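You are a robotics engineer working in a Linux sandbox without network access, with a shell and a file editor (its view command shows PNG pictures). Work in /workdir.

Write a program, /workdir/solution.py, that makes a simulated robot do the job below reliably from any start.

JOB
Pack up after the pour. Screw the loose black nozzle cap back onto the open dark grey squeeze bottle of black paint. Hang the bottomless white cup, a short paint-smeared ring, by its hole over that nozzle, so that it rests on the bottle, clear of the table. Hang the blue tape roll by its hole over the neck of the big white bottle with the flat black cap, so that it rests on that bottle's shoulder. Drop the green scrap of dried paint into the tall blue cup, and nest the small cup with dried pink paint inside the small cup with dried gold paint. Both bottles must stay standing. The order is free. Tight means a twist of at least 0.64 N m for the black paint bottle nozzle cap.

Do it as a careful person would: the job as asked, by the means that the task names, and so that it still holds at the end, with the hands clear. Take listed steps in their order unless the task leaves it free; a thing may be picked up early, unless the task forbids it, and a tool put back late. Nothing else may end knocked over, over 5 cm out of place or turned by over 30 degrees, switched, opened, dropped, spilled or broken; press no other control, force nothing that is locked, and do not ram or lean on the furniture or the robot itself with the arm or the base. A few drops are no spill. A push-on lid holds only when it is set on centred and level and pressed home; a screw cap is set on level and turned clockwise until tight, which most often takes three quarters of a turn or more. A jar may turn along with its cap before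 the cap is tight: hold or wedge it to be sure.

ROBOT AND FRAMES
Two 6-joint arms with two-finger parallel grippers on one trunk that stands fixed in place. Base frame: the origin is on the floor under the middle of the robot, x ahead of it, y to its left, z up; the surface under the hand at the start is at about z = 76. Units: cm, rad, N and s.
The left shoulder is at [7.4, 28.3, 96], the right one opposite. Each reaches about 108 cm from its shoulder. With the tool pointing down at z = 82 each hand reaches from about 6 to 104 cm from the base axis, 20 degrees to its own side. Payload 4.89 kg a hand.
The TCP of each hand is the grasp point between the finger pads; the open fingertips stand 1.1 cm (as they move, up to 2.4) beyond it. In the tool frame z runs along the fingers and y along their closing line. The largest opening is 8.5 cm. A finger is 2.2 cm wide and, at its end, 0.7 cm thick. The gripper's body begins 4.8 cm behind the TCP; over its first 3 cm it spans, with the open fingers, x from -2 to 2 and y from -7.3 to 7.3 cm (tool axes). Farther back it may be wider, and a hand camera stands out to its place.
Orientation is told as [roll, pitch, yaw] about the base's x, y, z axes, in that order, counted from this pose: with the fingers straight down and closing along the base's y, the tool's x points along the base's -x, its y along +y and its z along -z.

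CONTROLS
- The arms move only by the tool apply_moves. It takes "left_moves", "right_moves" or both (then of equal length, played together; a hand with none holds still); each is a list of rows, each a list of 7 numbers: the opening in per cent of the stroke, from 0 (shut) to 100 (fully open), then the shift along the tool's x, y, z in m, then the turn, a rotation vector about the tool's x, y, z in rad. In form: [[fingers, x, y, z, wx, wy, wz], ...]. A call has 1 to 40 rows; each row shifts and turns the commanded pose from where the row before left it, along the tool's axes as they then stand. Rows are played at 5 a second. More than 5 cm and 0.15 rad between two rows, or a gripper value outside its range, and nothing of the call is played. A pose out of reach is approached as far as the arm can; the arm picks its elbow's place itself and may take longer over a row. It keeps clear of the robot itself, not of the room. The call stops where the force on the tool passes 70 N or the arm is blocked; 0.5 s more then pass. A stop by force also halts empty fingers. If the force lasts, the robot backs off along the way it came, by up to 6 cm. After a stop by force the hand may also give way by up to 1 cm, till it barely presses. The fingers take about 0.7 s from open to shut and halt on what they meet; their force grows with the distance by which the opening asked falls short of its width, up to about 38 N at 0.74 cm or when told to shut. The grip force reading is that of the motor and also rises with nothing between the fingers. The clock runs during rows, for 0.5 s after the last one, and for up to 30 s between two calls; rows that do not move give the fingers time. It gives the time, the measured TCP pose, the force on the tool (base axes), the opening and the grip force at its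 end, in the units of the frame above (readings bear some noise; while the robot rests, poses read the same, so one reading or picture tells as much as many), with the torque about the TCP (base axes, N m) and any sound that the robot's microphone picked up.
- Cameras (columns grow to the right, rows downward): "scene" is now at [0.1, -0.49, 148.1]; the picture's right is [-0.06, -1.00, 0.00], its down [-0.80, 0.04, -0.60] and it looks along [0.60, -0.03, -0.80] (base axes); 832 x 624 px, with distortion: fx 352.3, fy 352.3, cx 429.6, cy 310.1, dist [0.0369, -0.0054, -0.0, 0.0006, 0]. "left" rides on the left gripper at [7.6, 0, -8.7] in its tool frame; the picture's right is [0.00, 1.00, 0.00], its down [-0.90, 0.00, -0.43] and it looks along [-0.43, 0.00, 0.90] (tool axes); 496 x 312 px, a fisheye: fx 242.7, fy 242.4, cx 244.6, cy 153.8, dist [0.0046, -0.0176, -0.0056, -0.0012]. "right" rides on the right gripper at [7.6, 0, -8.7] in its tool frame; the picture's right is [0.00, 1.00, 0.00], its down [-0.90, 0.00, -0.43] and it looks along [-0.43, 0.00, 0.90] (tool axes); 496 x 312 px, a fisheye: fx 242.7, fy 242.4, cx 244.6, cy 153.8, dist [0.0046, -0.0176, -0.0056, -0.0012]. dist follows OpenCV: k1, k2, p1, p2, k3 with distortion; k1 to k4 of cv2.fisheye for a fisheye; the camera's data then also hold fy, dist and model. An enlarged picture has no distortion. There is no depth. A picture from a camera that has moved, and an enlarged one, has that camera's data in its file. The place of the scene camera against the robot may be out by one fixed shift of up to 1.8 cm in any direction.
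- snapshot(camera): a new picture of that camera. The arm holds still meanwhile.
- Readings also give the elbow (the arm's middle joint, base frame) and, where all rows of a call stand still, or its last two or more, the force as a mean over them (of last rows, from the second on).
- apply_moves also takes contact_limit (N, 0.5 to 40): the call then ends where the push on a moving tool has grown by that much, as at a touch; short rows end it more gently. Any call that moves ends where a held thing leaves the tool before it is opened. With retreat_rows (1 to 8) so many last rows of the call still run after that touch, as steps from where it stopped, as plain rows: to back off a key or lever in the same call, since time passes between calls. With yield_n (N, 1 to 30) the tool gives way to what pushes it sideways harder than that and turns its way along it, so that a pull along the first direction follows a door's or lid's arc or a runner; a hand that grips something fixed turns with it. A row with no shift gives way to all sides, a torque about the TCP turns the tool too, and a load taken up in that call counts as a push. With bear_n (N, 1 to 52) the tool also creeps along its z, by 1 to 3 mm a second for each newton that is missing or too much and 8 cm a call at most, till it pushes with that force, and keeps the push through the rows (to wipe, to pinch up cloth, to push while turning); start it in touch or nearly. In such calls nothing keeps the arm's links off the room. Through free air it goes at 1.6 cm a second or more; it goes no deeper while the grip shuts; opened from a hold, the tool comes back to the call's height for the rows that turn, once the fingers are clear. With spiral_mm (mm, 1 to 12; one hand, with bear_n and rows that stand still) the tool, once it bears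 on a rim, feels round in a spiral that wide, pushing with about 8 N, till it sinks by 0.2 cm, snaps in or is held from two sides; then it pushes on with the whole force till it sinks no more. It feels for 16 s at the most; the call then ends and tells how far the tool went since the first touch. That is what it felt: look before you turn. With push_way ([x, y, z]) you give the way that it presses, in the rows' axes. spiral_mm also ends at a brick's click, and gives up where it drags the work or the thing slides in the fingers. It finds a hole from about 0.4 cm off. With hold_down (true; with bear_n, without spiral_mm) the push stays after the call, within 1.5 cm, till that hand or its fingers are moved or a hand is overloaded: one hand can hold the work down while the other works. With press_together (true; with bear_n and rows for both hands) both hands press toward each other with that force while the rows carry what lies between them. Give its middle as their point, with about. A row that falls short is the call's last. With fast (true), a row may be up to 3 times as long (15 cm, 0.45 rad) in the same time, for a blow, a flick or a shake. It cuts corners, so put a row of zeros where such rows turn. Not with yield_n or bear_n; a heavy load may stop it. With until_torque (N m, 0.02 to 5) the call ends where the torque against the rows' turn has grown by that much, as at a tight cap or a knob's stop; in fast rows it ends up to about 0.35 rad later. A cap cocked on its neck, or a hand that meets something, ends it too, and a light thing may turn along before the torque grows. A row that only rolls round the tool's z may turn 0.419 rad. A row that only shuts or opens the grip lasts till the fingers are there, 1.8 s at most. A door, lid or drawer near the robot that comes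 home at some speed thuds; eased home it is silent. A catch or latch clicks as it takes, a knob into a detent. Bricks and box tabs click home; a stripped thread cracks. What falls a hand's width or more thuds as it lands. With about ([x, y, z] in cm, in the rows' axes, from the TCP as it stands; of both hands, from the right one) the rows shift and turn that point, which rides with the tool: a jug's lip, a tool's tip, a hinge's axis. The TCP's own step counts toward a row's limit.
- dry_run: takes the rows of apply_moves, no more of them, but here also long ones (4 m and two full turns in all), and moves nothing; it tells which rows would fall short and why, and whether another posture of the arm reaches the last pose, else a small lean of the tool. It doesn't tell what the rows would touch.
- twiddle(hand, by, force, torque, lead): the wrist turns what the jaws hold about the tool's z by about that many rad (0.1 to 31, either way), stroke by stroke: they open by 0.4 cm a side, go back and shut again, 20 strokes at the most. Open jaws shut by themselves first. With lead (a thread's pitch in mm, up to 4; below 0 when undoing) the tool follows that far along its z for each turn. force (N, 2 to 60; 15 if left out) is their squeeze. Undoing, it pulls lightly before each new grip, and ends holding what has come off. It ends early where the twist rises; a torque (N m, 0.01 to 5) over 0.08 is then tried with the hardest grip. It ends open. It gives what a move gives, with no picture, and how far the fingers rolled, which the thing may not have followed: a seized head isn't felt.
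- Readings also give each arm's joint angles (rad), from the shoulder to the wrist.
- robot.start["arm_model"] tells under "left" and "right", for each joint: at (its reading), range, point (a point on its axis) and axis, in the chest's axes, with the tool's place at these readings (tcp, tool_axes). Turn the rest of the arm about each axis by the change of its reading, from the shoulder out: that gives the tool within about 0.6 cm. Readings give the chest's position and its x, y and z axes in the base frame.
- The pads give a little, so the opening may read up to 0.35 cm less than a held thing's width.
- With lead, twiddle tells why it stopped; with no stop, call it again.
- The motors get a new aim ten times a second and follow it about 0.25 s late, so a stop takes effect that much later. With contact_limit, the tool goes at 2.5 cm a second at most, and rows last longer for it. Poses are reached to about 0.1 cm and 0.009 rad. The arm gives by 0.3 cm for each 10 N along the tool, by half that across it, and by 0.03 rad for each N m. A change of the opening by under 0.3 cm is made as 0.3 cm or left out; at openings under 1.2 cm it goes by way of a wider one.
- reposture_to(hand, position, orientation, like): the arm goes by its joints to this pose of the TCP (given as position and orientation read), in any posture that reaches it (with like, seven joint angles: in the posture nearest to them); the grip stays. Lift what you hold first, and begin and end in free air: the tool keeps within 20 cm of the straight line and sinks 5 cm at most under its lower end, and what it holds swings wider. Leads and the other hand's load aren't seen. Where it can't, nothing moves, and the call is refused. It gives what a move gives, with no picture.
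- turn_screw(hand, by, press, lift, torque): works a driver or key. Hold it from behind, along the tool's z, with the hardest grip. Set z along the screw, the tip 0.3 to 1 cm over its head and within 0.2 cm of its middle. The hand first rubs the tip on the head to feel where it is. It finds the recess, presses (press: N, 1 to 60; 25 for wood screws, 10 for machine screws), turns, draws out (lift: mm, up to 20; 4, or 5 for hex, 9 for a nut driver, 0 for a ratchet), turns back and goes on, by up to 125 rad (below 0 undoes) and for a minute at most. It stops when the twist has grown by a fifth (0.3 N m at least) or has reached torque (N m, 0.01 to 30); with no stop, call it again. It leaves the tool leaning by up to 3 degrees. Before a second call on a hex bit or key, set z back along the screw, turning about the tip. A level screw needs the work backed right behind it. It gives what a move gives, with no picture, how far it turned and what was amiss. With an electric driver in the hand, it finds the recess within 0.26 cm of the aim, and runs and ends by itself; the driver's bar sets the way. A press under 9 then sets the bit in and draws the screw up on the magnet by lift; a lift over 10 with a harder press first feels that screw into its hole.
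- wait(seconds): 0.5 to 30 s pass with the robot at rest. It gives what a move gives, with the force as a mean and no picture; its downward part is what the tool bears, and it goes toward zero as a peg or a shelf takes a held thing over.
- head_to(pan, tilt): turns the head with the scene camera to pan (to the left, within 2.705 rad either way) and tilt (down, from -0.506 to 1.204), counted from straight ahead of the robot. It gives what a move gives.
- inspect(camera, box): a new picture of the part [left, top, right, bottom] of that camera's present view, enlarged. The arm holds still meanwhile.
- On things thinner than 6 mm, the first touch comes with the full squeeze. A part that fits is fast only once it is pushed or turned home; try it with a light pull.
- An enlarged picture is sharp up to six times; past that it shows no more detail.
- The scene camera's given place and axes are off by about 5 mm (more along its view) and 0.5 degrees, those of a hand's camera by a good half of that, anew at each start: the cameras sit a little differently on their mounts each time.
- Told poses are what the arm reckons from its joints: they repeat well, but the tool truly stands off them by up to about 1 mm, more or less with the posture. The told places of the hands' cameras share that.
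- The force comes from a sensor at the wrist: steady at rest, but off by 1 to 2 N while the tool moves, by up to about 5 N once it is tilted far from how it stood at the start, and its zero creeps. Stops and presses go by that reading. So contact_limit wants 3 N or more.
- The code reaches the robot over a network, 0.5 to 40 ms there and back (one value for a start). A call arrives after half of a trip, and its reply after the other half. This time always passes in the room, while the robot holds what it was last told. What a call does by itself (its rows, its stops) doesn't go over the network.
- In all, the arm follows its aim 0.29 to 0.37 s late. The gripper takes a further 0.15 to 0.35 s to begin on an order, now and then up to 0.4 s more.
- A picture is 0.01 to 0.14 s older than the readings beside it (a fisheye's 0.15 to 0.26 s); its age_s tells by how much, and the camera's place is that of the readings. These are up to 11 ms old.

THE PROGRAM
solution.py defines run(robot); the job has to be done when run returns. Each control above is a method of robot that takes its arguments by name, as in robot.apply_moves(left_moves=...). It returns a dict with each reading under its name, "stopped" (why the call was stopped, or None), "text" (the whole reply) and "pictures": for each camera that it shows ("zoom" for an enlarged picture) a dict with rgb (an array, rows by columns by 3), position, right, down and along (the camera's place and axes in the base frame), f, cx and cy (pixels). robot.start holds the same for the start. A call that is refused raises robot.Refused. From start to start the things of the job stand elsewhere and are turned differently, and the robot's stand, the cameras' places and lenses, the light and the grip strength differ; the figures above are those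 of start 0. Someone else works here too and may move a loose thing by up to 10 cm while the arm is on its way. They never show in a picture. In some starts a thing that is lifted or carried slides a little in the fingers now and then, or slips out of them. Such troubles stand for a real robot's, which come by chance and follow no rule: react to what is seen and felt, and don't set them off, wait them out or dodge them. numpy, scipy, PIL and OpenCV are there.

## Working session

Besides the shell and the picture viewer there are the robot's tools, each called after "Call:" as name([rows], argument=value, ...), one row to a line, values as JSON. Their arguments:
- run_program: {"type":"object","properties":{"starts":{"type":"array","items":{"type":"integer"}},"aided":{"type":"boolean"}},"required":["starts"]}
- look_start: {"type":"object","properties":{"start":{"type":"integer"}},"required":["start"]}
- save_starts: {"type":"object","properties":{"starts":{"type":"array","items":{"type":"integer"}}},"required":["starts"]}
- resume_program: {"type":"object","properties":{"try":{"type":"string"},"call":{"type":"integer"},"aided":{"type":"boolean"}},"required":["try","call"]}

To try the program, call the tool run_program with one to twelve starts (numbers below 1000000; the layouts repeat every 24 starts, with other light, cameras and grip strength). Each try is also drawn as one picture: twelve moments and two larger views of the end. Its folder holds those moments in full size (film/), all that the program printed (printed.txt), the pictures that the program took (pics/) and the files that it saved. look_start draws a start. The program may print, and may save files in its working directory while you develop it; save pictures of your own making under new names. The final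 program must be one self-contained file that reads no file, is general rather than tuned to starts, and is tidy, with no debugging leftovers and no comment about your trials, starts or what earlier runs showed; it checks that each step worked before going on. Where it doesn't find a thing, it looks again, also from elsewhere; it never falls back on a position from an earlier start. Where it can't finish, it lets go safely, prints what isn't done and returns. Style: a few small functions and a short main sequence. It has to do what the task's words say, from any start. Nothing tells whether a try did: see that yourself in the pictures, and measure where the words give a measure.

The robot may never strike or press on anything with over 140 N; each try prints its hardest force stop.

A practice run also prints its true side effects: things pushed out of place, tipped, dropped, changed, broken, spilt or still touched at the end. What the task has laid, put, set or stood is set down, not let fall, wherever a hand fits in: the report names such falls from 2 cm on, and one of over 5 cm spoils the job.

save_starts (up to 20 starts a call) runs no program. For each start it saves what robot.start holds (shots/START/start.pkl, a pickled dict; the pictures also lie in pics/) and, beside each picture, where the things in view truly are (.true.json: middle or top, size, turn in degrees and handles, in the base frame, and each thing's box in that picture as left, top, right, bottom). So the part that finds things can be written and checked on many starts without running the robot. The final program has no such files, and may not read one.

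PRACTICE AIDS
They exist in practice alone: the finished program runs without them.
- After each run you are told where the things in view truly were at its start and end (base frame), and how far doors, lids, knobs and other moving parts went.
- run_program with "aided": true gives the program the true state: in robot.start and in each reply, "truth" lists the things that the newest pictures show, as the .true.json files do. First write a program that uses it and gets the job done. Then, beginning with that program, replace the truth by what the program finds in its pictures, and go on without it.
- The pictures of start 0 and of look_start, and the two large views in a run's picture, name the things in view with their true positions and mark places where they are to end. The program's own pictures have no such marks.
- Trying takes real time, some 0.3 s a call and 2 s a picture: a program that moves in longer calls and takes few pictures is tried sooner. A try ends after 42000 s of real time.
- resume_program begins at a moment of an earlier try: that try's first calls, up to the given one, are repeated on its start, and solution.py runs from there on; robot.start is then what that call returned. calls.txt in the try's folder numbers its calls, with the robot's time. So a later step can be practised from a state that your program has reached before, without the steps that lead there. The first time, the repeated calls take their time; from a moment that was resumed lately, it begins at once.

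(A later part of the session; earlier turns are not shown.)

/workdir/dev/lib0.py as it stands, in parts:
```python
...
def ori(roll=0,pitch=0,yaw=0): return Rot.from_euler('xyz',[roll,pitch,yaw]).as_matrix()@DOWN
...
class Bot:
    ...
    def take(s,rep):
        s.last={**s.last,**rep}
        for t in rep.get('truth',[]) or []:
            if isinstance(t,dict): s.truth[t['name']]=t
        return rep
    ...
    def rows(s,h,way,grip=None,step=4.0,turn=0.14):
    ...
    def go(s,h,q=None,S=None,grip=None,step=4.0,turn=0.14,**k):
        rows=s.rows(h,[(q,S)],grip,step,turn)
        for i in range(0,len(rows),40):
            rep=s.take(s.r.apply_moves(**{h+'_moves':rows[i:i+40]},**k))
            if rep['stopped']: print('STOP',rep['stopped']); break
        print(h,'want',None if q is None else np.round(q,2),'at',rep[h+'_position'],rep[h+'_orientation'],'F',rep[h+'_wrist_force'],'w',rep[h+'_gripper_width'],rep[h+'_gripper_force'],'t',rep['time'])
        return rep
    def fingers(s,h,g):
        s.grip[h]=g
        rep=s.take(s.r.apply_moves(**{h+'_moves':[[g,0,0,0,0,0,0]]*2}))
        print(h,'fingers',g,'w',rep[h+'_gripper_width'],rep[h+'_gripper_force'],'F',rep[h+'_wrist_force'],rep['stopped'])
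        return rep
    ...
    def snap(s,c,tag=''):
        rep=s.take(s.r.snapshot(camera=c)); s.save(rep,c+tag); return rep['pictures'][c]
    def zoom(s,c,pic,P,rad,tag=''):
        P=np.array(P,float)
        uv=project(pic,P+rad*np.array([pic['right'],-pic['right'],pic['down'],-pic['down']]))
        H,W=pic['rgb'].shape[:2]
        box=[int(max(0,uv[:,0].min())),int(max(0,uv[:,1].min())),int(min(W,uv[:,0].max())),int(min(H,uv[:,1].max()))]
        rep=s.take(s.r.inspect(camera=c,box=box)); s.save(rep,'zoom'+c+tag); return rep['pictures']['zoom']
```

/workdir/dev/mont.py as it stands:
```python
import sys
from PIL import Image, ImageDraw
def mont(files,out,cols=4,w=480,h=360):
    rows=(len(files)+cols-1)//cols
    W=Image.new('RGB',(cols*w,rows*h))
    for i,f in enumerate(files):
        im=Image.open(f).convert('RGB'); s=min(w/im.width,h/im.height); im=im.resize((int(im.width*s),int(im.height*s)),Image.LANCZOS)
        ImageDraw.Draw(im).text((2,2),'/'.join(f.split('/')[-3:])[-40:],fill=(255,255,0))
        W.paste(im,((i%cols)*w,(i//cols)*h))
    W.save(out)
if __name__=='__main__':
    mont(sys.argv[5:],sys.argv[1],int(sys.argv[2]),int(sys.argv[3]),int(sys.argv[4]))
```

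View /tmp/m.png

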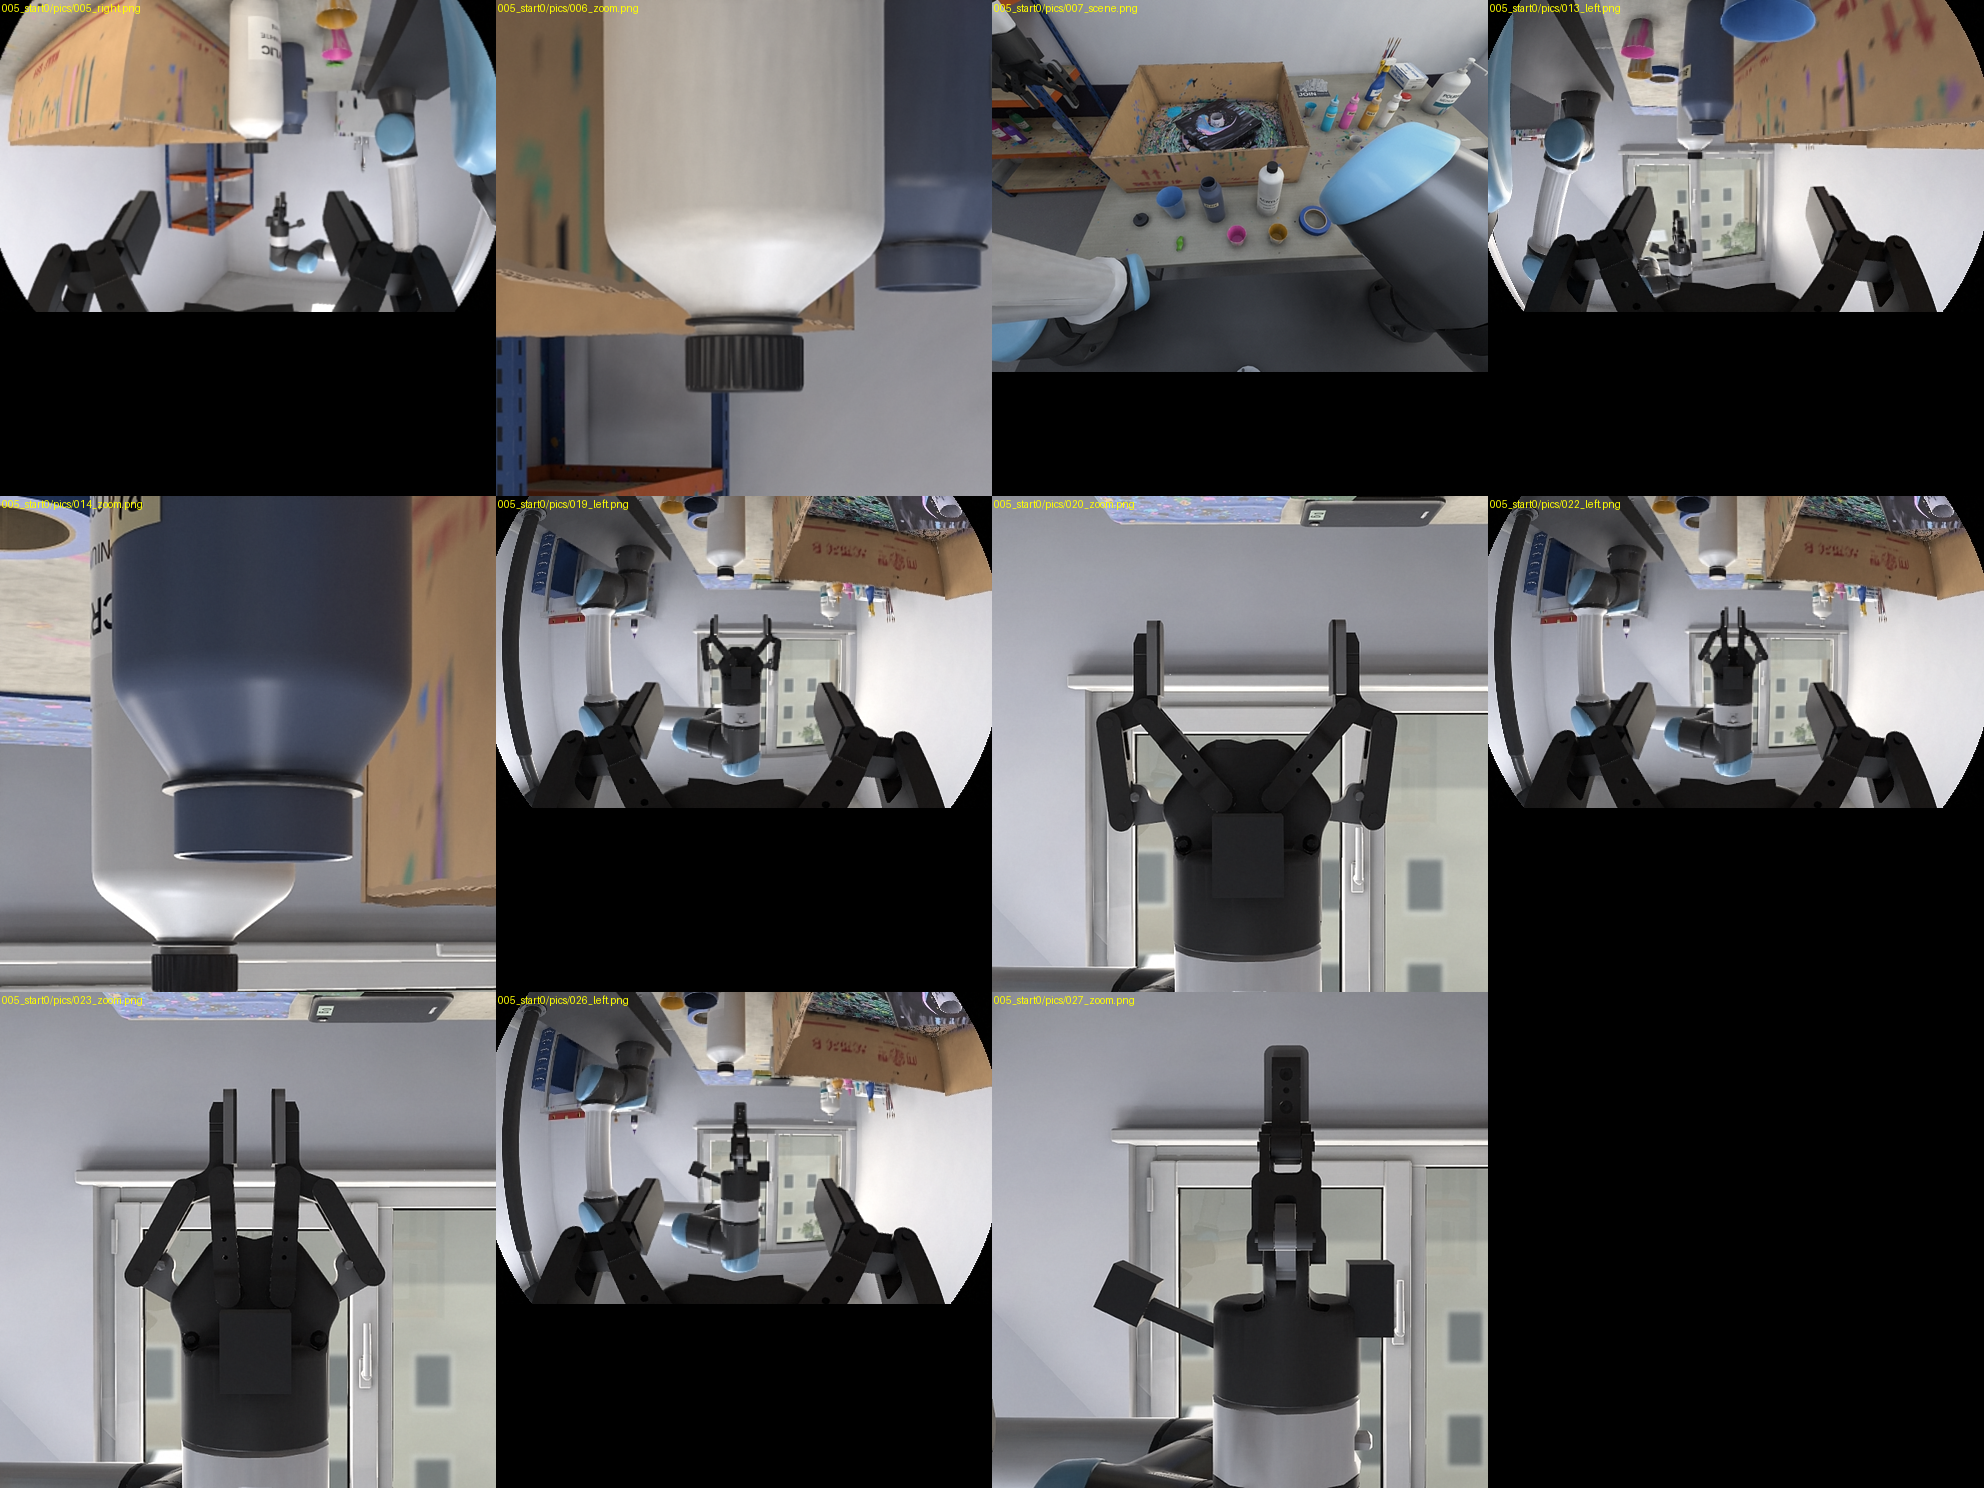

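View /workdir/runs/005_start0/film.png

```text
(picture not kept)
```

```bash
cd /workdir; cat >> dev/lib0.py <<'E'
def aim(az,down,roll=0):
    return Rot.from_euler('z',az).as_matrix()@ori(0,-(np.pi/2-down),0)@Rot.from_euler('z',roll).as_matrix()
def tip(w): return 1.1+np.sqrt(32.5-(w/2-0.6)**2)-4.38
def pct(w): return float(np.clip(w/8.5*100,0,100))
def brief(rep,h):
    print('   ',[l for l in rep['text'].split('\n') if not l.startswith(('left','right','chest','head','time'))],rep[h+'_position'],rep[h+'_orientation'],'F',rep[h+'_wrist_force'],'T',rep[h+'_torque'],rep[h+'_gripper_width'],rep[h+'_gripper_force'],rep['time'])
E
cat dev/lib0.py > solution.py; cat >> solution.py <<'E'
def run(robot):
    b=Bot(robot)
    B=np.array(b.truth['black paint bottle']['centre'][:2]); C=B+[-1,28]
    # finger tip lengths
    for w in (8.5,5.1,1.8):
        b.go('left',(*(C+[-9,0]),80),ori(),grip=pct(w))
        rep=b.go('left',(*(C+[-9,0]),76),ori(),step=0.2,contact_limit=4); print('tip',w,tip(w)); brief(rep,'left')
        b.go('left',(*(C+[-9,0]),84),ori())
    d=B-[6,-42]; az=np.arctan2(d[1],d[0])-np.arcsin(13.3/np.linalg.norm(d))
    R=aim(az,np.radians(25)); G=np.array([*B,88.5])-0.7*np.array([np.cos(az),np.sin(az),0])
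    b.go('right',G-9*R[:,2]+[0,0,22],R,grip=100)
    b.go('right',G-9*R[:,2],R)
    b.snap('right'); b.snap('scene')
    b.go('right',G,R,step=1,contact_limit=5)
    b.fingers('right',pct(7.2)); b.fingers('right',pct(6.7))
    b.snap('right')
    b.go('left',(*C,86),ori(),grip=pct(7))
    b.go('left',(*C,76.2+tip(5.1)),ori())
    b.fingers('left',0)
    b.go('left',(*C,108),ori())
    b.go('left',(*B,108),ori(0,0,1.5))
    pic=b.snap('left'); b.zoom('left',pic,(*B,102),7)
    b.go('left',(*B,100),ori(0,0,1.5))
    rep=b.go('left',(*B,95),ori(0,0,1.5),step=0.2,contact_limit=5); brief(rep,'left'); brief(rep,'right')
    pic=b.snap('left'); b.snap('scene'); b.snap('right')
    print(b.truth['black paint bottle nozzle cap'])
    for i in range(2):
        rep=b.take(robot.twiddle(hand='left',by=12,force=20,torque=0.8,lead=3)); brief(rep,'left'); brief(rep,'right')
        pic=b.snap('left'); print(b.truth['black paint bottle nozzle cap'])
    b.fingers('left',pct(7)); b.go('left',(*B,112))
    b.fingers('right',100); b.go('right',G-9*R[:,2],R)
    b.snap('left'); b.snap('scene')
E
```

```text
(no output)
```

Call:
run_program(starts=[0], aided=true)

```text
start 0: the program ran to its end; ended at 106 s after 39 calls; force stops 0; side effects: none; picture: runs/006_start0/film.png
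truly, at the start (base frame, cm): black paint bottle middle [40.0, 10.0, 86.4], turned -90.0 degrees; bottomless plastic cup middle [85.0, 10.0, 86.8], turned -90.0 degrees; masking tape middle [35.0, -27.0, 77.2], turned -90.0 degrees; bottle of titanium white acrylic middle [42.0, -10.0, 88.4], turned -90.0 degrees; dried paint skin middle [28.9, 21.9, 76.6], turned 0.0 degrees; blue rinsing cup middle [42.0, 25.0, 81.5], turned -90.0 degrees; used cup with dried pink paint middle [29.0, 2.0, 79.0], turned -90.0 degrees; used cup with dried gold paint middle [29.0, -12.0, 79.0], turned -90.0 degrees; titanium white acrylic cap middle [42.0, -10.0, 100.3], turned -90.0 degrees; black paint bottle nozzle cap middle [39.0, 38.0, 78.3], turned -90.0 degrees
truly, at the end (base frame, cm): black paint bottle middle [40.0, 10.0, 86.4], turned -93.0 degrees; bottomless plastic cup middle [85.0, 10.0, 86.8], turned -90.0 degrees; masking tape middle [35.0, -27.0, 77.2], turned -90.0 degrees; bottle of titanium white acrylic middle [42.0, -10.0, 88.4], turned -90.0 degrees; dried paint skin middle [28.9, 21.9, 76.6], turned 0.0 degrees; blue rinsing cup middle [42.0, 25.0, 81.5], turned -90.0 degrees; used cup with dried pink paint middle [29.0, 2.0, 79.0], turned -90.0 degrees; used cup with dried gold paint middle [29.0, -12.0, 79.0], turned -90.0 degrees; black paint bottle nozzle cap middle [40.0, 10.0, 97.9], turned 88.0 degrees; titanium white acrylic cap middle [42.0, -10.0, 100.3], turned -90.0 degrees
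, 100.01] [-0.002, 0.0, 1.501] F [0.3, -0.2, 0.6] w 5.08 37.4 t 55.5
STOP stopped in row 12 (left hand): the force on the tool changed by as much as was asked; the commanded pose now lies on the row's line, as far along as the tool got
left want [40. 10. 95.] at [39.98, 10.0, 98.18] [0.0, 0.0, 1.501] F [0.0, -0.4, 0.5] w 5.08 37.1 t 58.4
    ["stopped in row 12 (left hand): the force on the tool changed by as much as was asked; the commanded pose now lies on the row's line, as far along as the tool got"] [39.98, 10.0, 98.18] [0.0, 0.0, 1.501] F [0.0, -0.4, 0.5] T [0.08, 0.11, 0.02] 5.08 37.1 58.4
    ["stopped in row 12 (left hand): the force on the tool changed by as much as was asked; the commanded pose now lies on the row's line, as far along as the tool got"] [39.52, 9.57, 88.46] [-0.01, -1.136, 0.783] F [1.9, 1.0, 0.5] T [-0.24, 0.18, 0.08] 7.2 21.7 58.4
{'name': 'black paint bottle nozzle cap', 'centre': [40.0, 10.0, 98.2], 'size': [5.1, 5.1, 4.6], 'yaw': -4.0, 'tilt': 0, 'foot_top_z': [95.8, 100.5]}
    ['fingers rolled: 4.625', 'strokes: 4', 'stopped: the twist at the wrist rose to the torque asked for'] [40.01, 10.0, 97.91] [-0.004, -0.005, -0.149] F [0.2, 0.1, -0.1] T [0.01, 0.05, 0.0] 7.48 0.0 86.4
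    ['fingers rolled: 4.625', 'strokes: 4', 'stopped: the twist at the wrist rose to the torque asked for'] [39.51, 9.55, 88.43] [-0.002, -1.136, 0.777] F [2.2, 1.2, 0.8] T [-0.17, 0.22, 0.07] 7.25 23.4 86.4
{'name': 'black paint bottle nozzle cap', 'centre': [40.0, 10.0, 97.9], 'size': [5.1, 5.1, 4.6], 'yaw': 92.0, 'tilt': 0, 'foot_top_z': [95.6, 100.2]}
    ['fingers rolled: 0.0', 'strokes: 2', 'stopped: the twist at the wrist rose to the torque asked for'] [40.02, 9.97, 97.94] [-0.004, -0.002, -0.231] F [0.2, -0.4, 0.3] T [0.07, 0.04, 0.01] 7.39 0.1 100.3
    ['fingers rolled: 0.0', 'strokes: 2', 'stopped: the twist at the wrist rose to the torque asked for'] [39.51, 9.56, 88.42] [-0.004, -1.136, 0.777] F [2.4, 1.3, 0.7] T [-0.16, 0.2, 0.07] 7.25 23.0 100.3
{'name': 'black paint bottle nozzle cap', 'centre': [40.0, 10.0, 97.9], 'size': [5.1, 5.1, 4.6], 'yaw': 88.0, 'tilt': 0, 'foot_top_z': [95.6, 100.2]}
left fingers 82.35294117647058 w 6.99 0.1 F [0.4, -0.7, 0.4] None
left want [ 40.  10. 112.] at [39.9, 9.98, 112.06] [-0.004, -0.002, -0.231] F [-0.1, -0.1, -0.3] w 6.99 0.1 t 102.9
right fingers 100 w 8.53 0.0 F [2.1, 1.4, 0.8] None
right want [33.68  3.8  92.3 ] at [33.71, 3.79, 92.28] [-0.004, -1.136, 0.777] F [2.4, 1.3, 1.2] w 8.53 0.0 t 105.7
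```

```bash
cd /workdir; cut -c1-330 runs/006_start0/printed.txt | head -50; python3 dev/mont.py /tmp/m.png 4 496 380 $(ls runs/006_start0/pics/*.png | grep -v 000_)
```

```text
left want [30. 38. 80.] at [31.06, 37.76, 81.81] [-0.001, 0.0, 0.0] F [-0.1, 0.0, 0.5] w 8.53 0.1 t 3.0
left want [30. 38. 76.] at [31.07, 37.75, 81.71] [0.0, 0.0, 0.0] F [0.2, -0.3, 0.5] w 8.53 0.0 t 9.7
tip 8.5 1.0992122579295023
    [] [31.07, 37.75, 81.71] [0.0, 0.0, 0.0] F [0.2, -0.3, 0.5] T [0.05, 0.03, 0.01] 8.53 0.0 9.7
left want [30. 38. 84.] at [29.95, 37.97, 84.03] [0.0, -0.002, 0.0] F [-0.2, -0.4, -0.1] w 8.53 0.0 t 10.6
left want [30. 38. 80.] at [29.97, 37.97, 83.11] [0.0, -0.002, 0.0] F [0.2, -0.4, 0.4] w 5.12 0.0 t 12.1
left want [30. 38. 76.] at [29.97, 37.97, 83.11] [0.0, -0.002, 0.0] F [0.2, -0.2, 0.6] w 5.12 0.1 t 20.0
tip 5.1 2.0770047601248214
    [] [29.97, 37.97, 83.11] [0.0, -0.002, 0.0] F [0.2, -0.2, 0.6] T [0.04, 0.02, 0.02] 5.12 0.1 20.0
left want [30. 38. 84.] at [29.93, 37.97, 83.95] [0.0, -0.002, 0.0] F [0.2, -0.2, -0.2] w 5.12 0.0 t 20.9
left want [30. 38. 80.] at [29.94, 37.96, 82.99] [0.0, 0.005, 0.0] F [0.1, -0.2, 0.4] w 1.85 0.0 t 22.5
left want [30. 38. 76.] at [29.94, 37.96, 82.99] [0.0, 0.005, 0.0] F [0.0, 0.0, 0.4] w 1.85 0.0 t 30.2
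tip 1.8 2.4129781309961134
    [] [29.94, 37.96, 82.99] [0.0, 0.005, 0.0] F [0.0, 0.0, 0.4] T [0.01, -0.02, 0.0] 1.85 0.0 30.2
left want [30. 38. 84.] at [29.97, 38.03, 84.05] [-0.002, -0.005, 0.0] F [0.0, -0.2, 0.0] w 1.85 0.0 t 31.1
right want [ 33.68   3.8  114.3 ] at [33.66, 3.86, 114.29] [-0.007, -1.136, 0.78] F [2.3, 1.2, 0.8] w 8.53 0.0 t 33.8
right want [33.68  3.8  92.3 ] at [33.61, 3.77, 92.31] [0.008, -1.133, 0.768] F [1.9, 1.4, 0.6] w 8.53 0.2 t 36.0
right want [39.5   9.51 88.5 ] at [39.48, 9.59, 88.5] [-0.005, -1.137, 0.778] F [1.6, 0.8, 0.7] w 8.53 0.2 t 40.4
right fingers 84.70588235294117 w 7.25 0.6 F [2.3, 0.8, 0.8] None
right fingers 78.82352941176471 w 7.2 22.0 F [1.7, 0.3, 1.0] None
left want [39. 38. 86.] at [39.02, 37.98, 85.96] [0.0, 0.0, 0.0] F [-0.2, -0.1, 0.1] w 6.99 0.0 t 45.5
left want [39.   38.   78.28] at [39.05, 38.07, 78.31] [0.0, 0.0, 0.0] F [0.4, -0.4, 0.4] w 6.99 0.1 t 46.6
left fingers 0 w 5.08 37.3 F [0.2, -0.3, 0.2] None
left want [ 39.  38. 108.] at [39.04, 37.97, 108.02] [0.002, -0.002, 0.0] F [0.4, -0.2, 0.2] w 5.08 37.0 t 51.2
left want [ 40.  10. 108.] at [39.99, 10.01, 108.0] [0.005, 0.0, 1.501] F [-0.1, 0.0, 0.5] w 5.08 37.3 t 54.1
left want [ 40.  10. 100.] at [40.02, 10.0, 100.01] [-0.002, 0.0, 1.501] F [0.3, -0.2, 0.6] w 5.08 37.4 t 55.5
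STOP stopped in row 12 (left hand): the force on the tool changed by as much as was asked; the commanded pose now lies on the row's line, as far along as the tool got
left want [40. 10. 95.] at [39.98, 10.0, 98.18] [0.0, 0.0, 1.501] F [0.0, -0.4, 0.5] w 5.08 37.1 t 58.4
    ["stopped in row 12 (left hand): the force on the tool changed by as much as was asked; the commanded pose now lies on the row's line, as far along as the tool got"] [39.98, 10.0, 98.18] [0.0, 0.0, 1.501] F [0.0, -0.4, 0.5] T [0.08, 0.11, 0.02] 5.08 37.1 58.4
    ["stopped in row 12 (left hand): the force on the tool changed by as much as was asked; the commanded pose now lies on the row's line, as far along as the tool got"] [39.52, 9.57, 88.46] [-0.01, -1.136, 0.783] F [1.9, 1.0, 0.5] T [-0.24, 0.18, 0.08] 7.2 21.7 58.4
{'name': 'black paint bottle nozzle cap', 'centre': [40.0, 10.0, 98.2], 'size': [5.1, 5.1, 4.6], 'yaw': -4.0, 'tilt': 0, 'foot_top_z': [95.8, 100.5]}
    ['fingers rolled: 4.625', 'strokes: 4', 'stopped: the twist at the wrist rose to the torque asked for'] [40.01, 10.0, 97.91] [-0.004, -0.005, -0.149] F [0.2, 0.1, -0.1] T [0.01, 0.05, 0.0] 7.48 0.0 86.4
    ['fingers rolled: 4.625', 'strokes: 4', 'stopped: the twist at the wrist rose to the torque asked for'] [39.51, 9.55, 88.43] [-0.002, -1.136, 0.777] F [2.2, 1.2, 0.8] T [-0.17, 0.22, 0.07] 7.25 23.4 86.4
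{'name': 'black paint bottle nozzle cap', 'centre': [40.0, 10.0, 97.9], 'size': [5.1, 5.1, 4.6], 'yaw': 92.0, 'tilt': 0, 'foot_top_z': [95.6, 100.2]}
    ['fingers rolled: 0.0', 'strokes: 2', 'stopped: the twist at the wrist rose to the torque asked for'] [40.02, 9.97, 97.94] [-0.004, -0.002, -0.231] F [0.2, -0.4, 0.3] T [0.07, 0.04, 0.01] 7.39 0.1 100.3
    ['fingers rolled: 0.0', 'strokes: 2', 'stopped: the twist at the wrist rose to the torque asked for'] [39.51, 9.56, 88.42] [-0.004, -1.136, 0.777] F [2.4, 1.3, 0.7] T [-0.16, 0.2, 0.07] 7.25 23.0 100.3
{'name': 'black paint bottle nozzle cap', 'centre': [40.0, 10.0, 97.9], 'size': [5.1, 5.1, 4.6], 'yaw': 88.0, 'tilt': 0, 'foot_top_z': [95.6, 100.2]}
left fingers 82.35294117647058 w 6.99 0.1 F [0.4, -0.7, 0.4] None
left want [ 40.  10. 112.] at [39.9, 9.98, 112.06] [-0.004, -0.002, -0.231] F [-0.1, -0.1, -0.3] w 6.99 0.1 t 102.9
right fingers 100 w 8.53 0.0 F [2.1, 1.4, 0.8] None
right want [33.68  3.8  92.3 ] at [33.71, 3.79, 92.28] [-0.004, -1.136, 0.777] F [2.4, 1.3, 1.2] w 8.53 0.0 t 105.7
```

View /tmp/m.png

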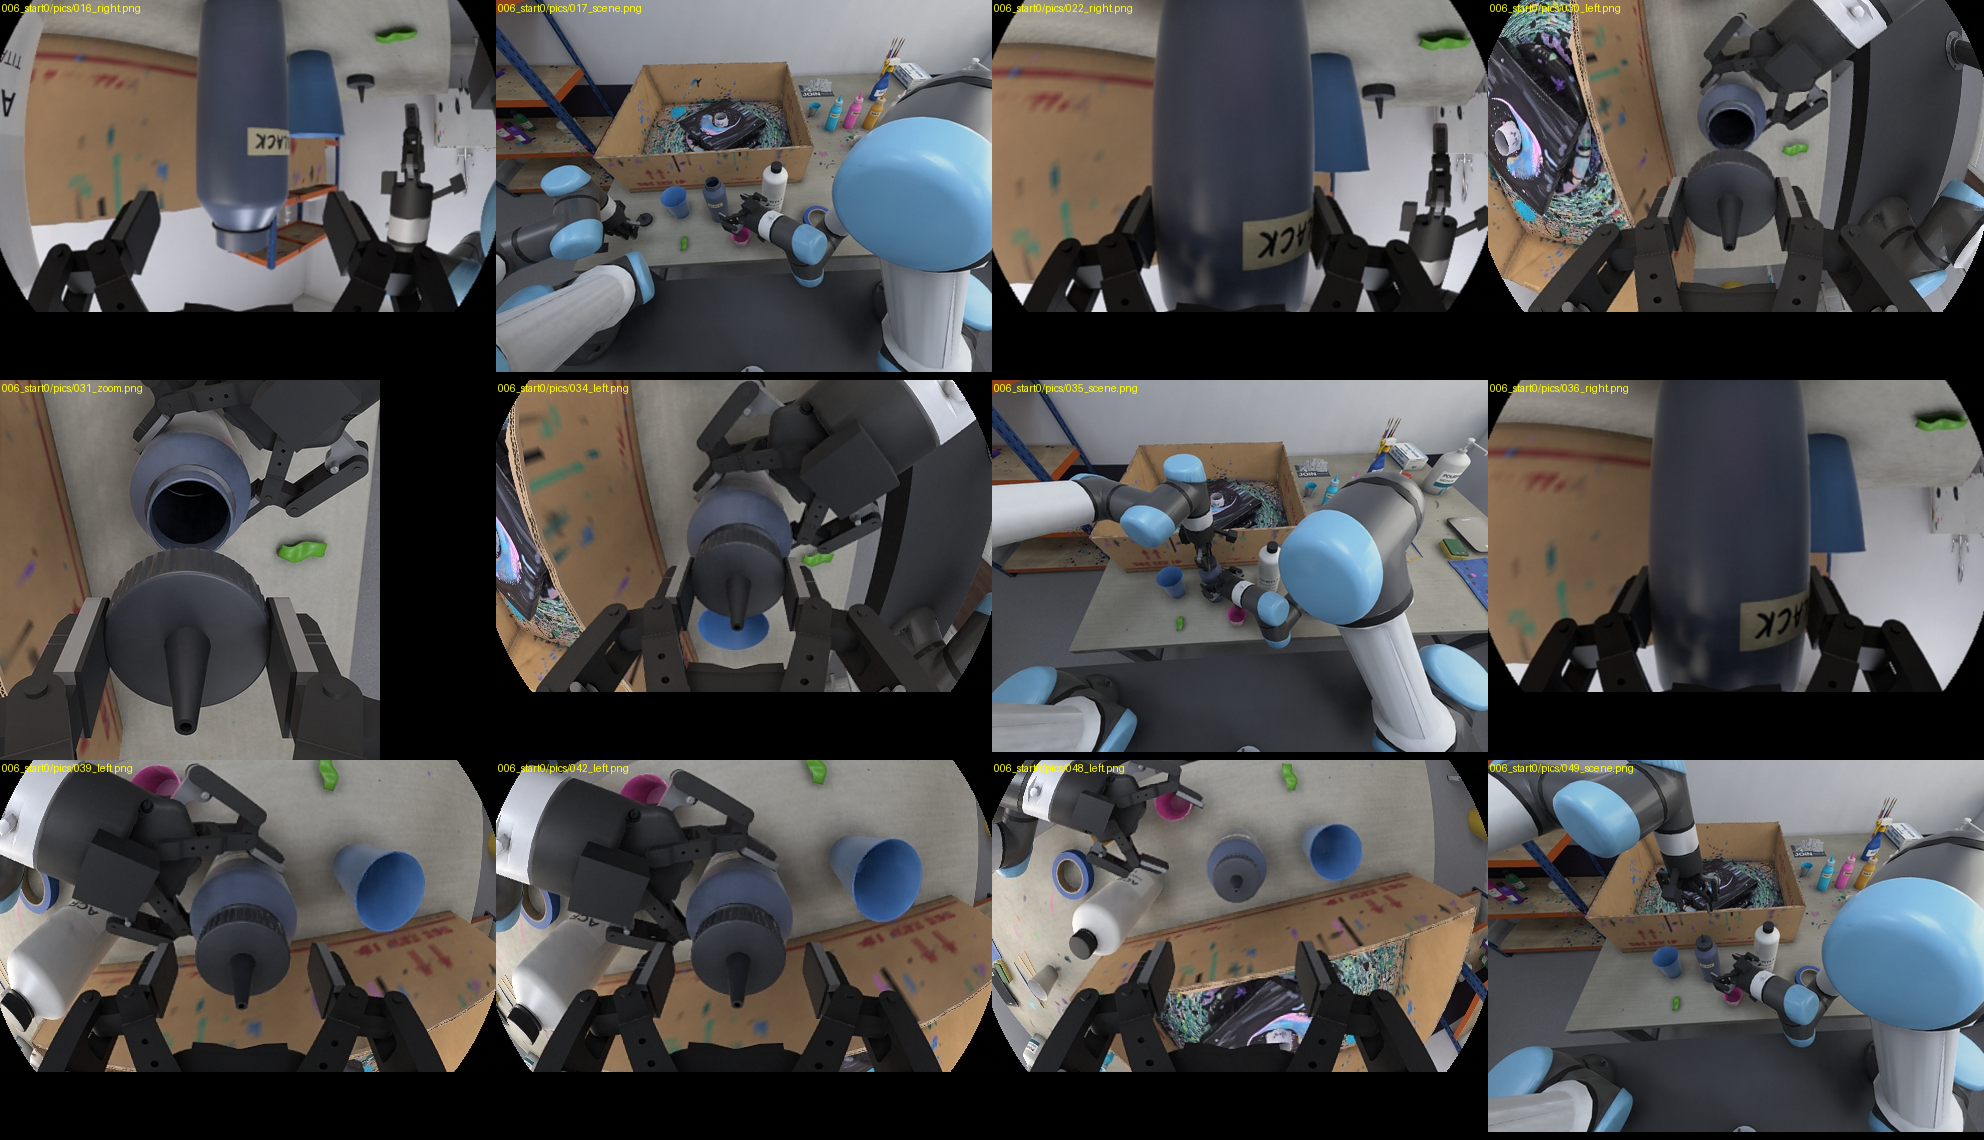

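```bash
cd /workdir; grep -h -o '"name": "[a-z ]*\(box\|canvas\|spinner\)"[^}]*' runs/004_start0/pics/*.json | head; python3 - <<'E'
import pickle,glob
for f in sorted(glob.glob('runs/004_start0/r*.pkl'))[-1:]:
    rep,T=pickle.load(open(f,'rb'))
    for t in T.values(): print(t)
E
cat > dev/kin.py <<'E'
import pickle,numpy as np
from scipy.spatial.transform import Rotation as Rot
from scipy.optimize import least_squares
import sys; sys.path.insert(0,'/workdir/dev')
from lib0 import *
M=pickle.load(open('/workdir/shots/0/start.pkl','rb'))['arm_model']
def fk(h,q):
    m=M[h]; R=np.eye(3); t=np.zeros(3); pts=[]
    for i in range(7):
        p=np.array(m['point'][i]); pts.append(R@p+t)
        S=Rot.from_rotvec(np.array(m['axis'][i])*(q[i]-m['at'][i])).as_matrix()
        t=t+R@(p-S@p); R=R@S
    o=np.array([0,0,96.])
    return R@m['tcp']+t+o, R@np.array(m['tool_axes']).T, np.array(pts)+o
def ik(h,p,R,q0=None):
    m=M[h]; rg=np.array(m['range']); rg[2]=[-1e-6,1e-6]
    q0=np.clip(np.array(m['at'] if q0 is None else q0),rg[:,0]+1e-7,rg[:,1]-1e-7)
    def res(q):
        a,S,_=fk(h,q); return np.r_[a-p,30*Rot.from_matrix(S.T@R).as_rotvec()]
    r=least_squares(res,q0,bounds=(rg[:,0],rg[:,1]))
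    return r.x,np.linalg.norm(r.fun)
if __name__=='__main__':
    for h,P in [('left',(85,10)),('left',(95,0)),('left',(100,15)),('right',(95,-5)),('left',(108,10))]:
        d=np.array(P)-[6,42 if h=='left' else -42]
        az=np.arctan2(d[1],d[0])+np.arcsin(13.3/np.linalg.norm(d))*(1 if h=='left' else -1)
        for tilt in (0,15,25,30,35,45):
            out=[]
            for z in (87.5,95,100,104):
                q,e=ik(h,np.array([*P,z]),aim(az,np.radians(90-tilt))); _,_,pts=fk(h,q)
                out.append(f'z{z} e{e:.1f} q3 {q[3]:.2f}'+(f' elbow {pts[3].round(0)} w1 {pts[4].round(0)}' if z==87.5 else ''))
            print(h,P,tilt,' | '.join(out))
E
python3 dev/kin.py
```

```text
{'name': 'black paint bottle', 'centre': [40.0, 10.0, 86.4], 'size': [7.5, 7.5, 20.8], 'yaw': -90.0, 'tilt': 0, 'foot_top_z': [76.0, 96.8]}
{'name': 'bottomless plastic cup', 'centre': [85.0, 10.0, 86.8], 'size': [6.7, 6.7, 3.9], 'yaw': -90.0, 'tilt': 0, 'foot_top_z': [84.9, 88.8]}
{'name': 'masking tape', 'centre': [35.0, -27.0, 77.2], 'size': [11.2, 11.2, 2.5], 'yaw': -90.0, 'tilt': 0, 'foot_top_z': [76.0, 78.5]}
{'name': 'bottle of titanium white acrylic', 'centre': [42.0, -10.0, 88.4], 'size': [8.0, 8.0, 24.8], 'yaw': -90.0, 'tilt': 0, 'foot_top_z': [76.0, 100.8]}
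{'name': 'dried paint skin', 'centre': [28.9, 21.9, 76.6], 'size': [5.0, 3.1, 1.3], 'yaw': 0.0, 'tilt': 0, 'foot_top_z': [76.0, 77.3]}
{'name': 'blue rinsing cup', 'centre': [42.0, 25.0, 81.5], 'size': [8.9, 8.7, 11.0], 'yaw': -90.0, 'tilt': 0, 'foot_top_z': [76.0, 87.0]}
{'name': 'used cup with dried pink paint', 'centre': [29.0, 2.0, 79.0], 'size': [6.3, 6.1, 6.1], 'yaw': -90.0, 'tilt': 0, 'foot_top_z': [76.0, 82.1]}
{'name': 'used cup with dried gold paint', 'centre': [29.0, -12.0, 79.0], 'size': [6.3, 6.1, 6.1], 'yaw': -90.0, 'tilt': 0, 'foot_top_z': [76.0, 82.1]}
{'name': 'titanium white acrylic cap', 'centre': [42.0, -10.0, 100.3], 'size': [3.4, 3.4, 1.6], 'yaw': -90.0, 'tilt': 0, 'foot_top_z': [99.5, 101.1]}
{'name': 'black paint bottle nozzle cap', 'centre': [39.0, 38.0, 78.3], 'size': [5.1, 5.1, 4.6], 'yaw': -90.0, 'tilt': 0, 'foot_top_z': [76.0, 80.6]}
{'name': 'wet black canvas', 'centre': [86.8, 9.7, 82.7], 'size': [30.5, 30.5, 4.4], 'yaw': -48.0, 'tilt': 0, 'foot_top_z': [80.5, 84.9]}
{'name': 'cardboard splash box', 'centre': [84.7, 12.5, 87.1], 'size': [75.5, 65.2, 22.2], 'yaw': -90.0, 'tilt': 0, 'foot_top_z': [76.0, 98.2]}
{'name': 'paint spinner', 'centre': [85.0, 10.0, 79.5], 'handles': [[72.0, 22.5, 79.5]], 'moves': 'turns', 'axis': [0.0, 0.0, 1.0], 'pivot': [85.0, 10.0, 78.7], 'now': -0.0, 'shut_open': [0.0, 360.0]}
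left (85, 10) 0 z87.5 e0.0 q3 0.76 elbow [ 41.  33. 119.] w1 [ 78.  25. 112.] | z95 e0.0 q3 0.63 | z100 e0.1 q3 0.50 | z104 e0.5 q3 0.38
left (85, 10) 15 z87.5 e0.0 q3 1.12 elbow [ 37.  34. 124.] w1 [ 72.  26. 108.] | z95 e0.0 q3 1.03 | z100 e0.0 q3 0.95 | z104 e0.0 q3 0.87
left (85, 10) 25 z87.5 e0.0 q3 1.28 elbow [ 36.  34. 125.] w1 [ 69.  27. 105.] | z95 e0.0 q3 1.22 | z100 e0.0 q3 1.16 | z104 e0.0 q3 1.09
left (85, 10) 30 z87.5 e0.0 q3 1.35 elbow [ 36.  34. 125.] w1 [ 68.  27. 103.] | z95 e0.0 q3 1.30 | z100 e0.0 q3 1.24 | z104 e0.0 q3 1.19
left (85, 10) 35 z87.5 e0.0 q3 1.41 elbow [ 36.  34. 125.] w1 [ 66.  27. 102.] | z95 e0.0 q3 1.36 | z100 e0.0 q3 1.32 | z104 e0.0 q3 1.27
left (85, 10) 45 z87.5 e0.0 q3 1.49 elbow [ 37.  34. 125.] w1 [64. 28. 98.] | z95 e0.0 q3 1.47 | z100 e0.0 q3 1.43 | z104 e0.0 q3 1.40
left (95, 0) 0 z87.5 e5.6 q3 0.16 elbow [ 45.  29. 106.] w1 [ 83.  18. 110.] | z95 e6.8 q3 0.15 | z100 e7.8 q3 0.14 | z104 e8.8 q3 0.13
left (95, 0) 15 z87.5 e1.3 q3 0.29 elbow [ 45.  29. 108.] w1 [ 82.  18. 108.] | z95 e2.2 q3 0.23 | z100 e3.0 q3 0.19 | z104 e3.9 q3 0.17
left (95, 0) 25 z87.5 e0.1 q3 0.55 elbow [ 43.  30. 112.] w1 [ 80.  18. 105.] | z95 e0.3 q3 0.45 | z100 e0.7 q3 0.37 | z104 e1.2 q3 0.30
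left (95, 0) 30 z87.5 e0.0 q3 0.68 elbow [ 43.  30. 113.] w1 [ 79.  18. 103.] | z95 e0.0 q3 0.59 | z100 e0.1 q3 0.51 | z104 e0.4 q3 0.42
left (95, 0) 35 z87.5 e0.0 q3 0.78 elbow [ 42.  30. 114.] w1 [ 78.  19. 102.] | z95 e0.0 q3 0.72 | z100 e0.0 q3 0.64 | z104 e0.1 q3 0.56
left (95, 0) 45 z87.5 e0.0 q3 0.91 elbow [ 42.  30. 115.] w1 [76. 19. 98.] | z95 e0.0 q3 0.88 | z100 e0.0 q3 0.84 | z104 e0.0 q3 0.79
left (100, 15) 0 z87.5 e5.4 q3 0.22 elbow [ 46.  36. 108.] w1 [ 85.  31. 110.] | z95 e6.5 q3 0.20 | z100 e7.5 q3 0.18 | z104 e8.4 q3 0.17
left (100, 15) 15 z87.5 e1.1 q3 0.34 elbow [ 46.  36. 109.] w1 [ 85.  30. 108.] | z95 e2.0 q3 0.30 | z100 e2.9 q3 0.27 | z104 e3.7 q3 0.25
left (100, 15) 25 z87.5 e0.0 q3 0.60 elbow [ 45.  36. 113.] w1 [ 83.  30. 105.] | z95 e0.2 q3 0.50 | z100 e0.5 q3 0.42 | z104 e1.0 q3 0.35
left (100, 15) 30 z87.5 e0.0 q3 0.72 elbow [ 44.  36. 114.] w1 [ 81.  31. 103.] | z95 e0.0 q3 0.64 | z100 e0.1 q3 0.56 | z104 e0.3 q3 0.47
left (100, 15) 35 z87.5 e0.0 q3 0.82 elbow [ 44.  36. 115.] w1 [ 80.  31. 102.] | z95 e0.0 q3 0.76 | z100 e0.0 q3 0.69 | z104 e0.0 q3 0.61
left (100, 15) 45 z87.5 e0.0 q3 0.95 elbow [ 43.  36. 115.] w1 [78. 31. 98.] | z95 e0.0 q3 0.92 | z100 e0.0 q3 0.87 | z104 e0.0 q3 0.82
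right (95, -5) 0 z87.5 e4.2 q3 0.18 elbow [ 46. -31. 107.] w1 [ 84. -22. 110.] | z95 e5.4 q3 0.17 | z100 e6.4 q3 0.16 | z104 e7.4 q3 0.15
right (95, -5) 15 z87.5 e0.4 q3 0.42 elbow [ 44. -31. 111.] w1 [ 82. -22. 108.] | z95 e1.0 q3 0.32 | z100 e1.7 q3 0.26 | z104 e2.6 q3 0.21
right (95, -5) 25 z87.5 e0.0 q3 0.70 elbow [ 43. -32. 115.] w1 [ 80. -22. 105.] | z95 e0.0 q3 0.61 | z100 e0.1 q3 0.51 | z104 e0.4 q3 0.42
right (95, -5) 30 z87.5 e0.0 q3 0.81 elbow [ 42. -32. 116.] w1 [ 78. -23. 103.] | z95 e0.0 q3 0.74 | z100 e0.0 q3 0.66 | z104 e0.1 q3 0.57
right (95, -5) 35 z87.5 e0.0 q3 0.90 elbow [ 42. -32. 117.] w1 [ 77. -23. 102.] | z95 e0.0 q3 0.84 | z100 e0.0 q3 0.78 | z104 e0.0 q3 0.71
right (95, -5) 45 z87.5 e0.0 q3 1.02 elbow [ 42. -32. 117.] w1 [ 75. -23.  98.] | z95 e0.0 q3 0.99 | z100 e0.0 q3 0.95 | z104 e0.0 q3 0.90
left (108, 10) 0 z87.5 e12.2 q3 0.14 elbow [ 47.  35. 105.] w1 [ 86.  29. 107.] | z95 e13.2 q3 0.13 | z100 e14.1 q3 0.12 | z104 e15.0 q3 0.12
left (108, 10) 15 z87.5 e7.7 q3 0.18 elbow [ 47.  35. 104.] w1 [ 86.  28. 105.] | z95 e8.6 q3 0.17 | z100 e9.4 q3 0.16 | z104 e10.3 q3 0.15
left (108, 10) 25 z87.5 e5.1 q3 0.22 elbow [ 47.  34. 104.] w1 [ 86.  28. 103.] | z95 e5.8 q3 0.21 | z100 e6.6 q3 0.19 | z104 e7.4 q3 0.18
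left (108, 10) 30 z87.5 e3.9 q3 0.24 elbow [ 47.  34. 104.] w1 [ 86.  28. 102.] | z95 e4.6 q3 0.23 | z100 e5.3 q3 0.21 | z104 e6.0 q3 0.20
left (108, 10) 35 z87.5 e2.8 q3 0.26 elbow [ 47.  34. 104.] w1 [ 86.  27. 101.] | z95 e3.4 q3 0.25 | z100 e4.0 q3 0.23 | z104 e4.7 q3 0.22
left (108, 10) 45 z87.5 e1.1 q3 0.31 elbow [ 47.  34. 103.] w1 [85. 27. 97.] | z95 e1.4 q3 0.29 | z100 e1.9 q3 0.27 | z104 e2.5 q3 0.26
```

```bash
cd /workdir; cat dev/lib0.py > solution.py; cat >> solution.py <<'E'
N={'blk':'black paint bottle','ring':'bottomless plastic cup','tape':'masking tape','wht':'bottle of titanium white acrylic','skin':'dried paint skin','blue':'blue rinsing cup','pink':'used cup with dried pink paint','gold':'used cup with dried gold paint','cap':'black paint bottle nozzle cap'}
def run(robot):
    b=Bot(robot)
    def T(k): return np.array(b.truth[N[k]]['centre'][:2])
    def show(*ks):
        for k in ks: print('   TRUTH',b.truth[N[k]])
    def radial(h,P):
        d=P-[6,42 if h=='left' else -42]
        return np.arctan2(d[1],d[0])+np.arcsin(13.3/np.linalg.norm(d))*(1 if h=='left' else -1)
    print(robot.dry_run(left_moves=b.rows('left',[((28,38,78),ori())],step=400))['text'])
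    print({k:v for k,v in robot.dry_run(left_moves=b.rows('left',[((28,38,78),ori())],step=400)).items()})
    print({k:v for k,v in robot.dry_run(left_moves=b.rows('left',[((38,38,78),ori())],step=400)).items()})
    # scrap
    h='left'; P=T('skin')
    b.go(h,(*P,110),ori(),grip=pct(5.5)); b.go(h,(*P,86)); b.snap(h); P=T('skin')
    b.go(h,(*P,79),ori())
    rep=b.go(h,(*P,77),step=0.2,contact_limit=3); print('tip',tip(5.5)); 
    b.go(h,(*P,76.15+tip(2)))
    for w in (3,2.5,2,1.5,1): b.fingers(h,pct(w))
    b.go(h,(*P,94)); b.snap(h); show('skin')
    Q=T('blue'); b.go(h,(*Q,94)); b.snap(h)
    rep=b.go(h,(*Q,84),step=0.4,contact_limit=3); b.snap(h)
    b.fingers(h,pct(3)); b.go(h,(*Q,100)); b.snap(h); show('skin','blue')
    b.go(h,(*Q,112))
    # pink
    h='right'; P=T('pink'); R=ori()
    b.go(h,(*P,112),R,grip=100); b.go(h,(*P,92)); b.snap(h); P=T('pink')
    b.go(h,(*P,82.1-1.0+tip(6.1)))
    for w in (6.6,6.2,5.9,5.6): b.fingers(h,pct(w))
    b.snap(h)
    b.go(h,(*P,92)); b.snap(h); show('pink')
    Q=T('gold'); b.go(h,(*Q,92)); b.snap(h)
    b.go(h,(*Q,87))
    rep=b.go(h,(*Q,82),step=0.2,contact_limit=3); b.snap(h); show('pink','gold')
    b.fingers(h,pct(7.5)); b.go(h,(*Q,92)); b.snap(h); show('pink','gold')
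    # tape
    P=T('tape'); G=P+[0,-4.7]
    b.go(h,(*G,92),R,grip=pct(4.5)); b.snap(h)
    b.go(h,(*G,78.5-1.3+tip(2))); b.fingers(h,0); b.snap(h)
    b.go(h,(*G,108)); b.snap(h); show('tape')
    Q=T('wht')+[0,-4.7]; b.go(h,(*Q,108)); b.snap(h); 
    b.go(h,(*Q,103))
    rep=b.go(h,(*Q,99),step=0.2,contact_limit=3); b.snap(h); b.snap('scene'); show('tape','wht')
    b.fingers(h,pct(2.5)); b.snap(h); show('tape','wht'); b.go(h,(*Q,112)); b.snap(h); show('tape','wht')
    b.go(h,(45,-40,115))
    # ring
    h='left'; P=T('ring'); az=radial(h,P); R=aim(az,np.radians(60)); back=np.array([np.cos(az),np.sin(az)])
    b.go(h,(*(P-20*back),108),R,grip=100); b.go(h,(*P,96)); pic=b.snap(h); b.zoom(h,pic,(*P,87),5)
    b.go(h,(*P,84.9+0.6+2.15),step=1.5)
    for w in (7,6.6,6.3,6.0,5.7): b.fingers(h,pct(w))
    pic=b.snap(h); show('ring')
    b.go(h,(*P,95)); b.snap(h); show('ring')
    b.go(h,(*(P-20*back),106))
    Q=T('blk'); b.go(h,(*Q,106)); b.snap(h); show('ring')
    b.go(h,(*Q,100))
    rep=b.go(h,(*Q,95),step=0.2,contact_limit=3); b.snap(h); show('ring','blk')
    b.fingers(h,100); b.go(h,(*Q,110)); b.snap(h); show('ring','blk')
    b.go(h,(45,45,115),ori()); pic=b.snap('scene')
    for k in ('ring','tape','pink','blue'): b.zoom('scene',pic,b.truth[N[k]]['centre'],9)
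E
```

```text
(no output)
```

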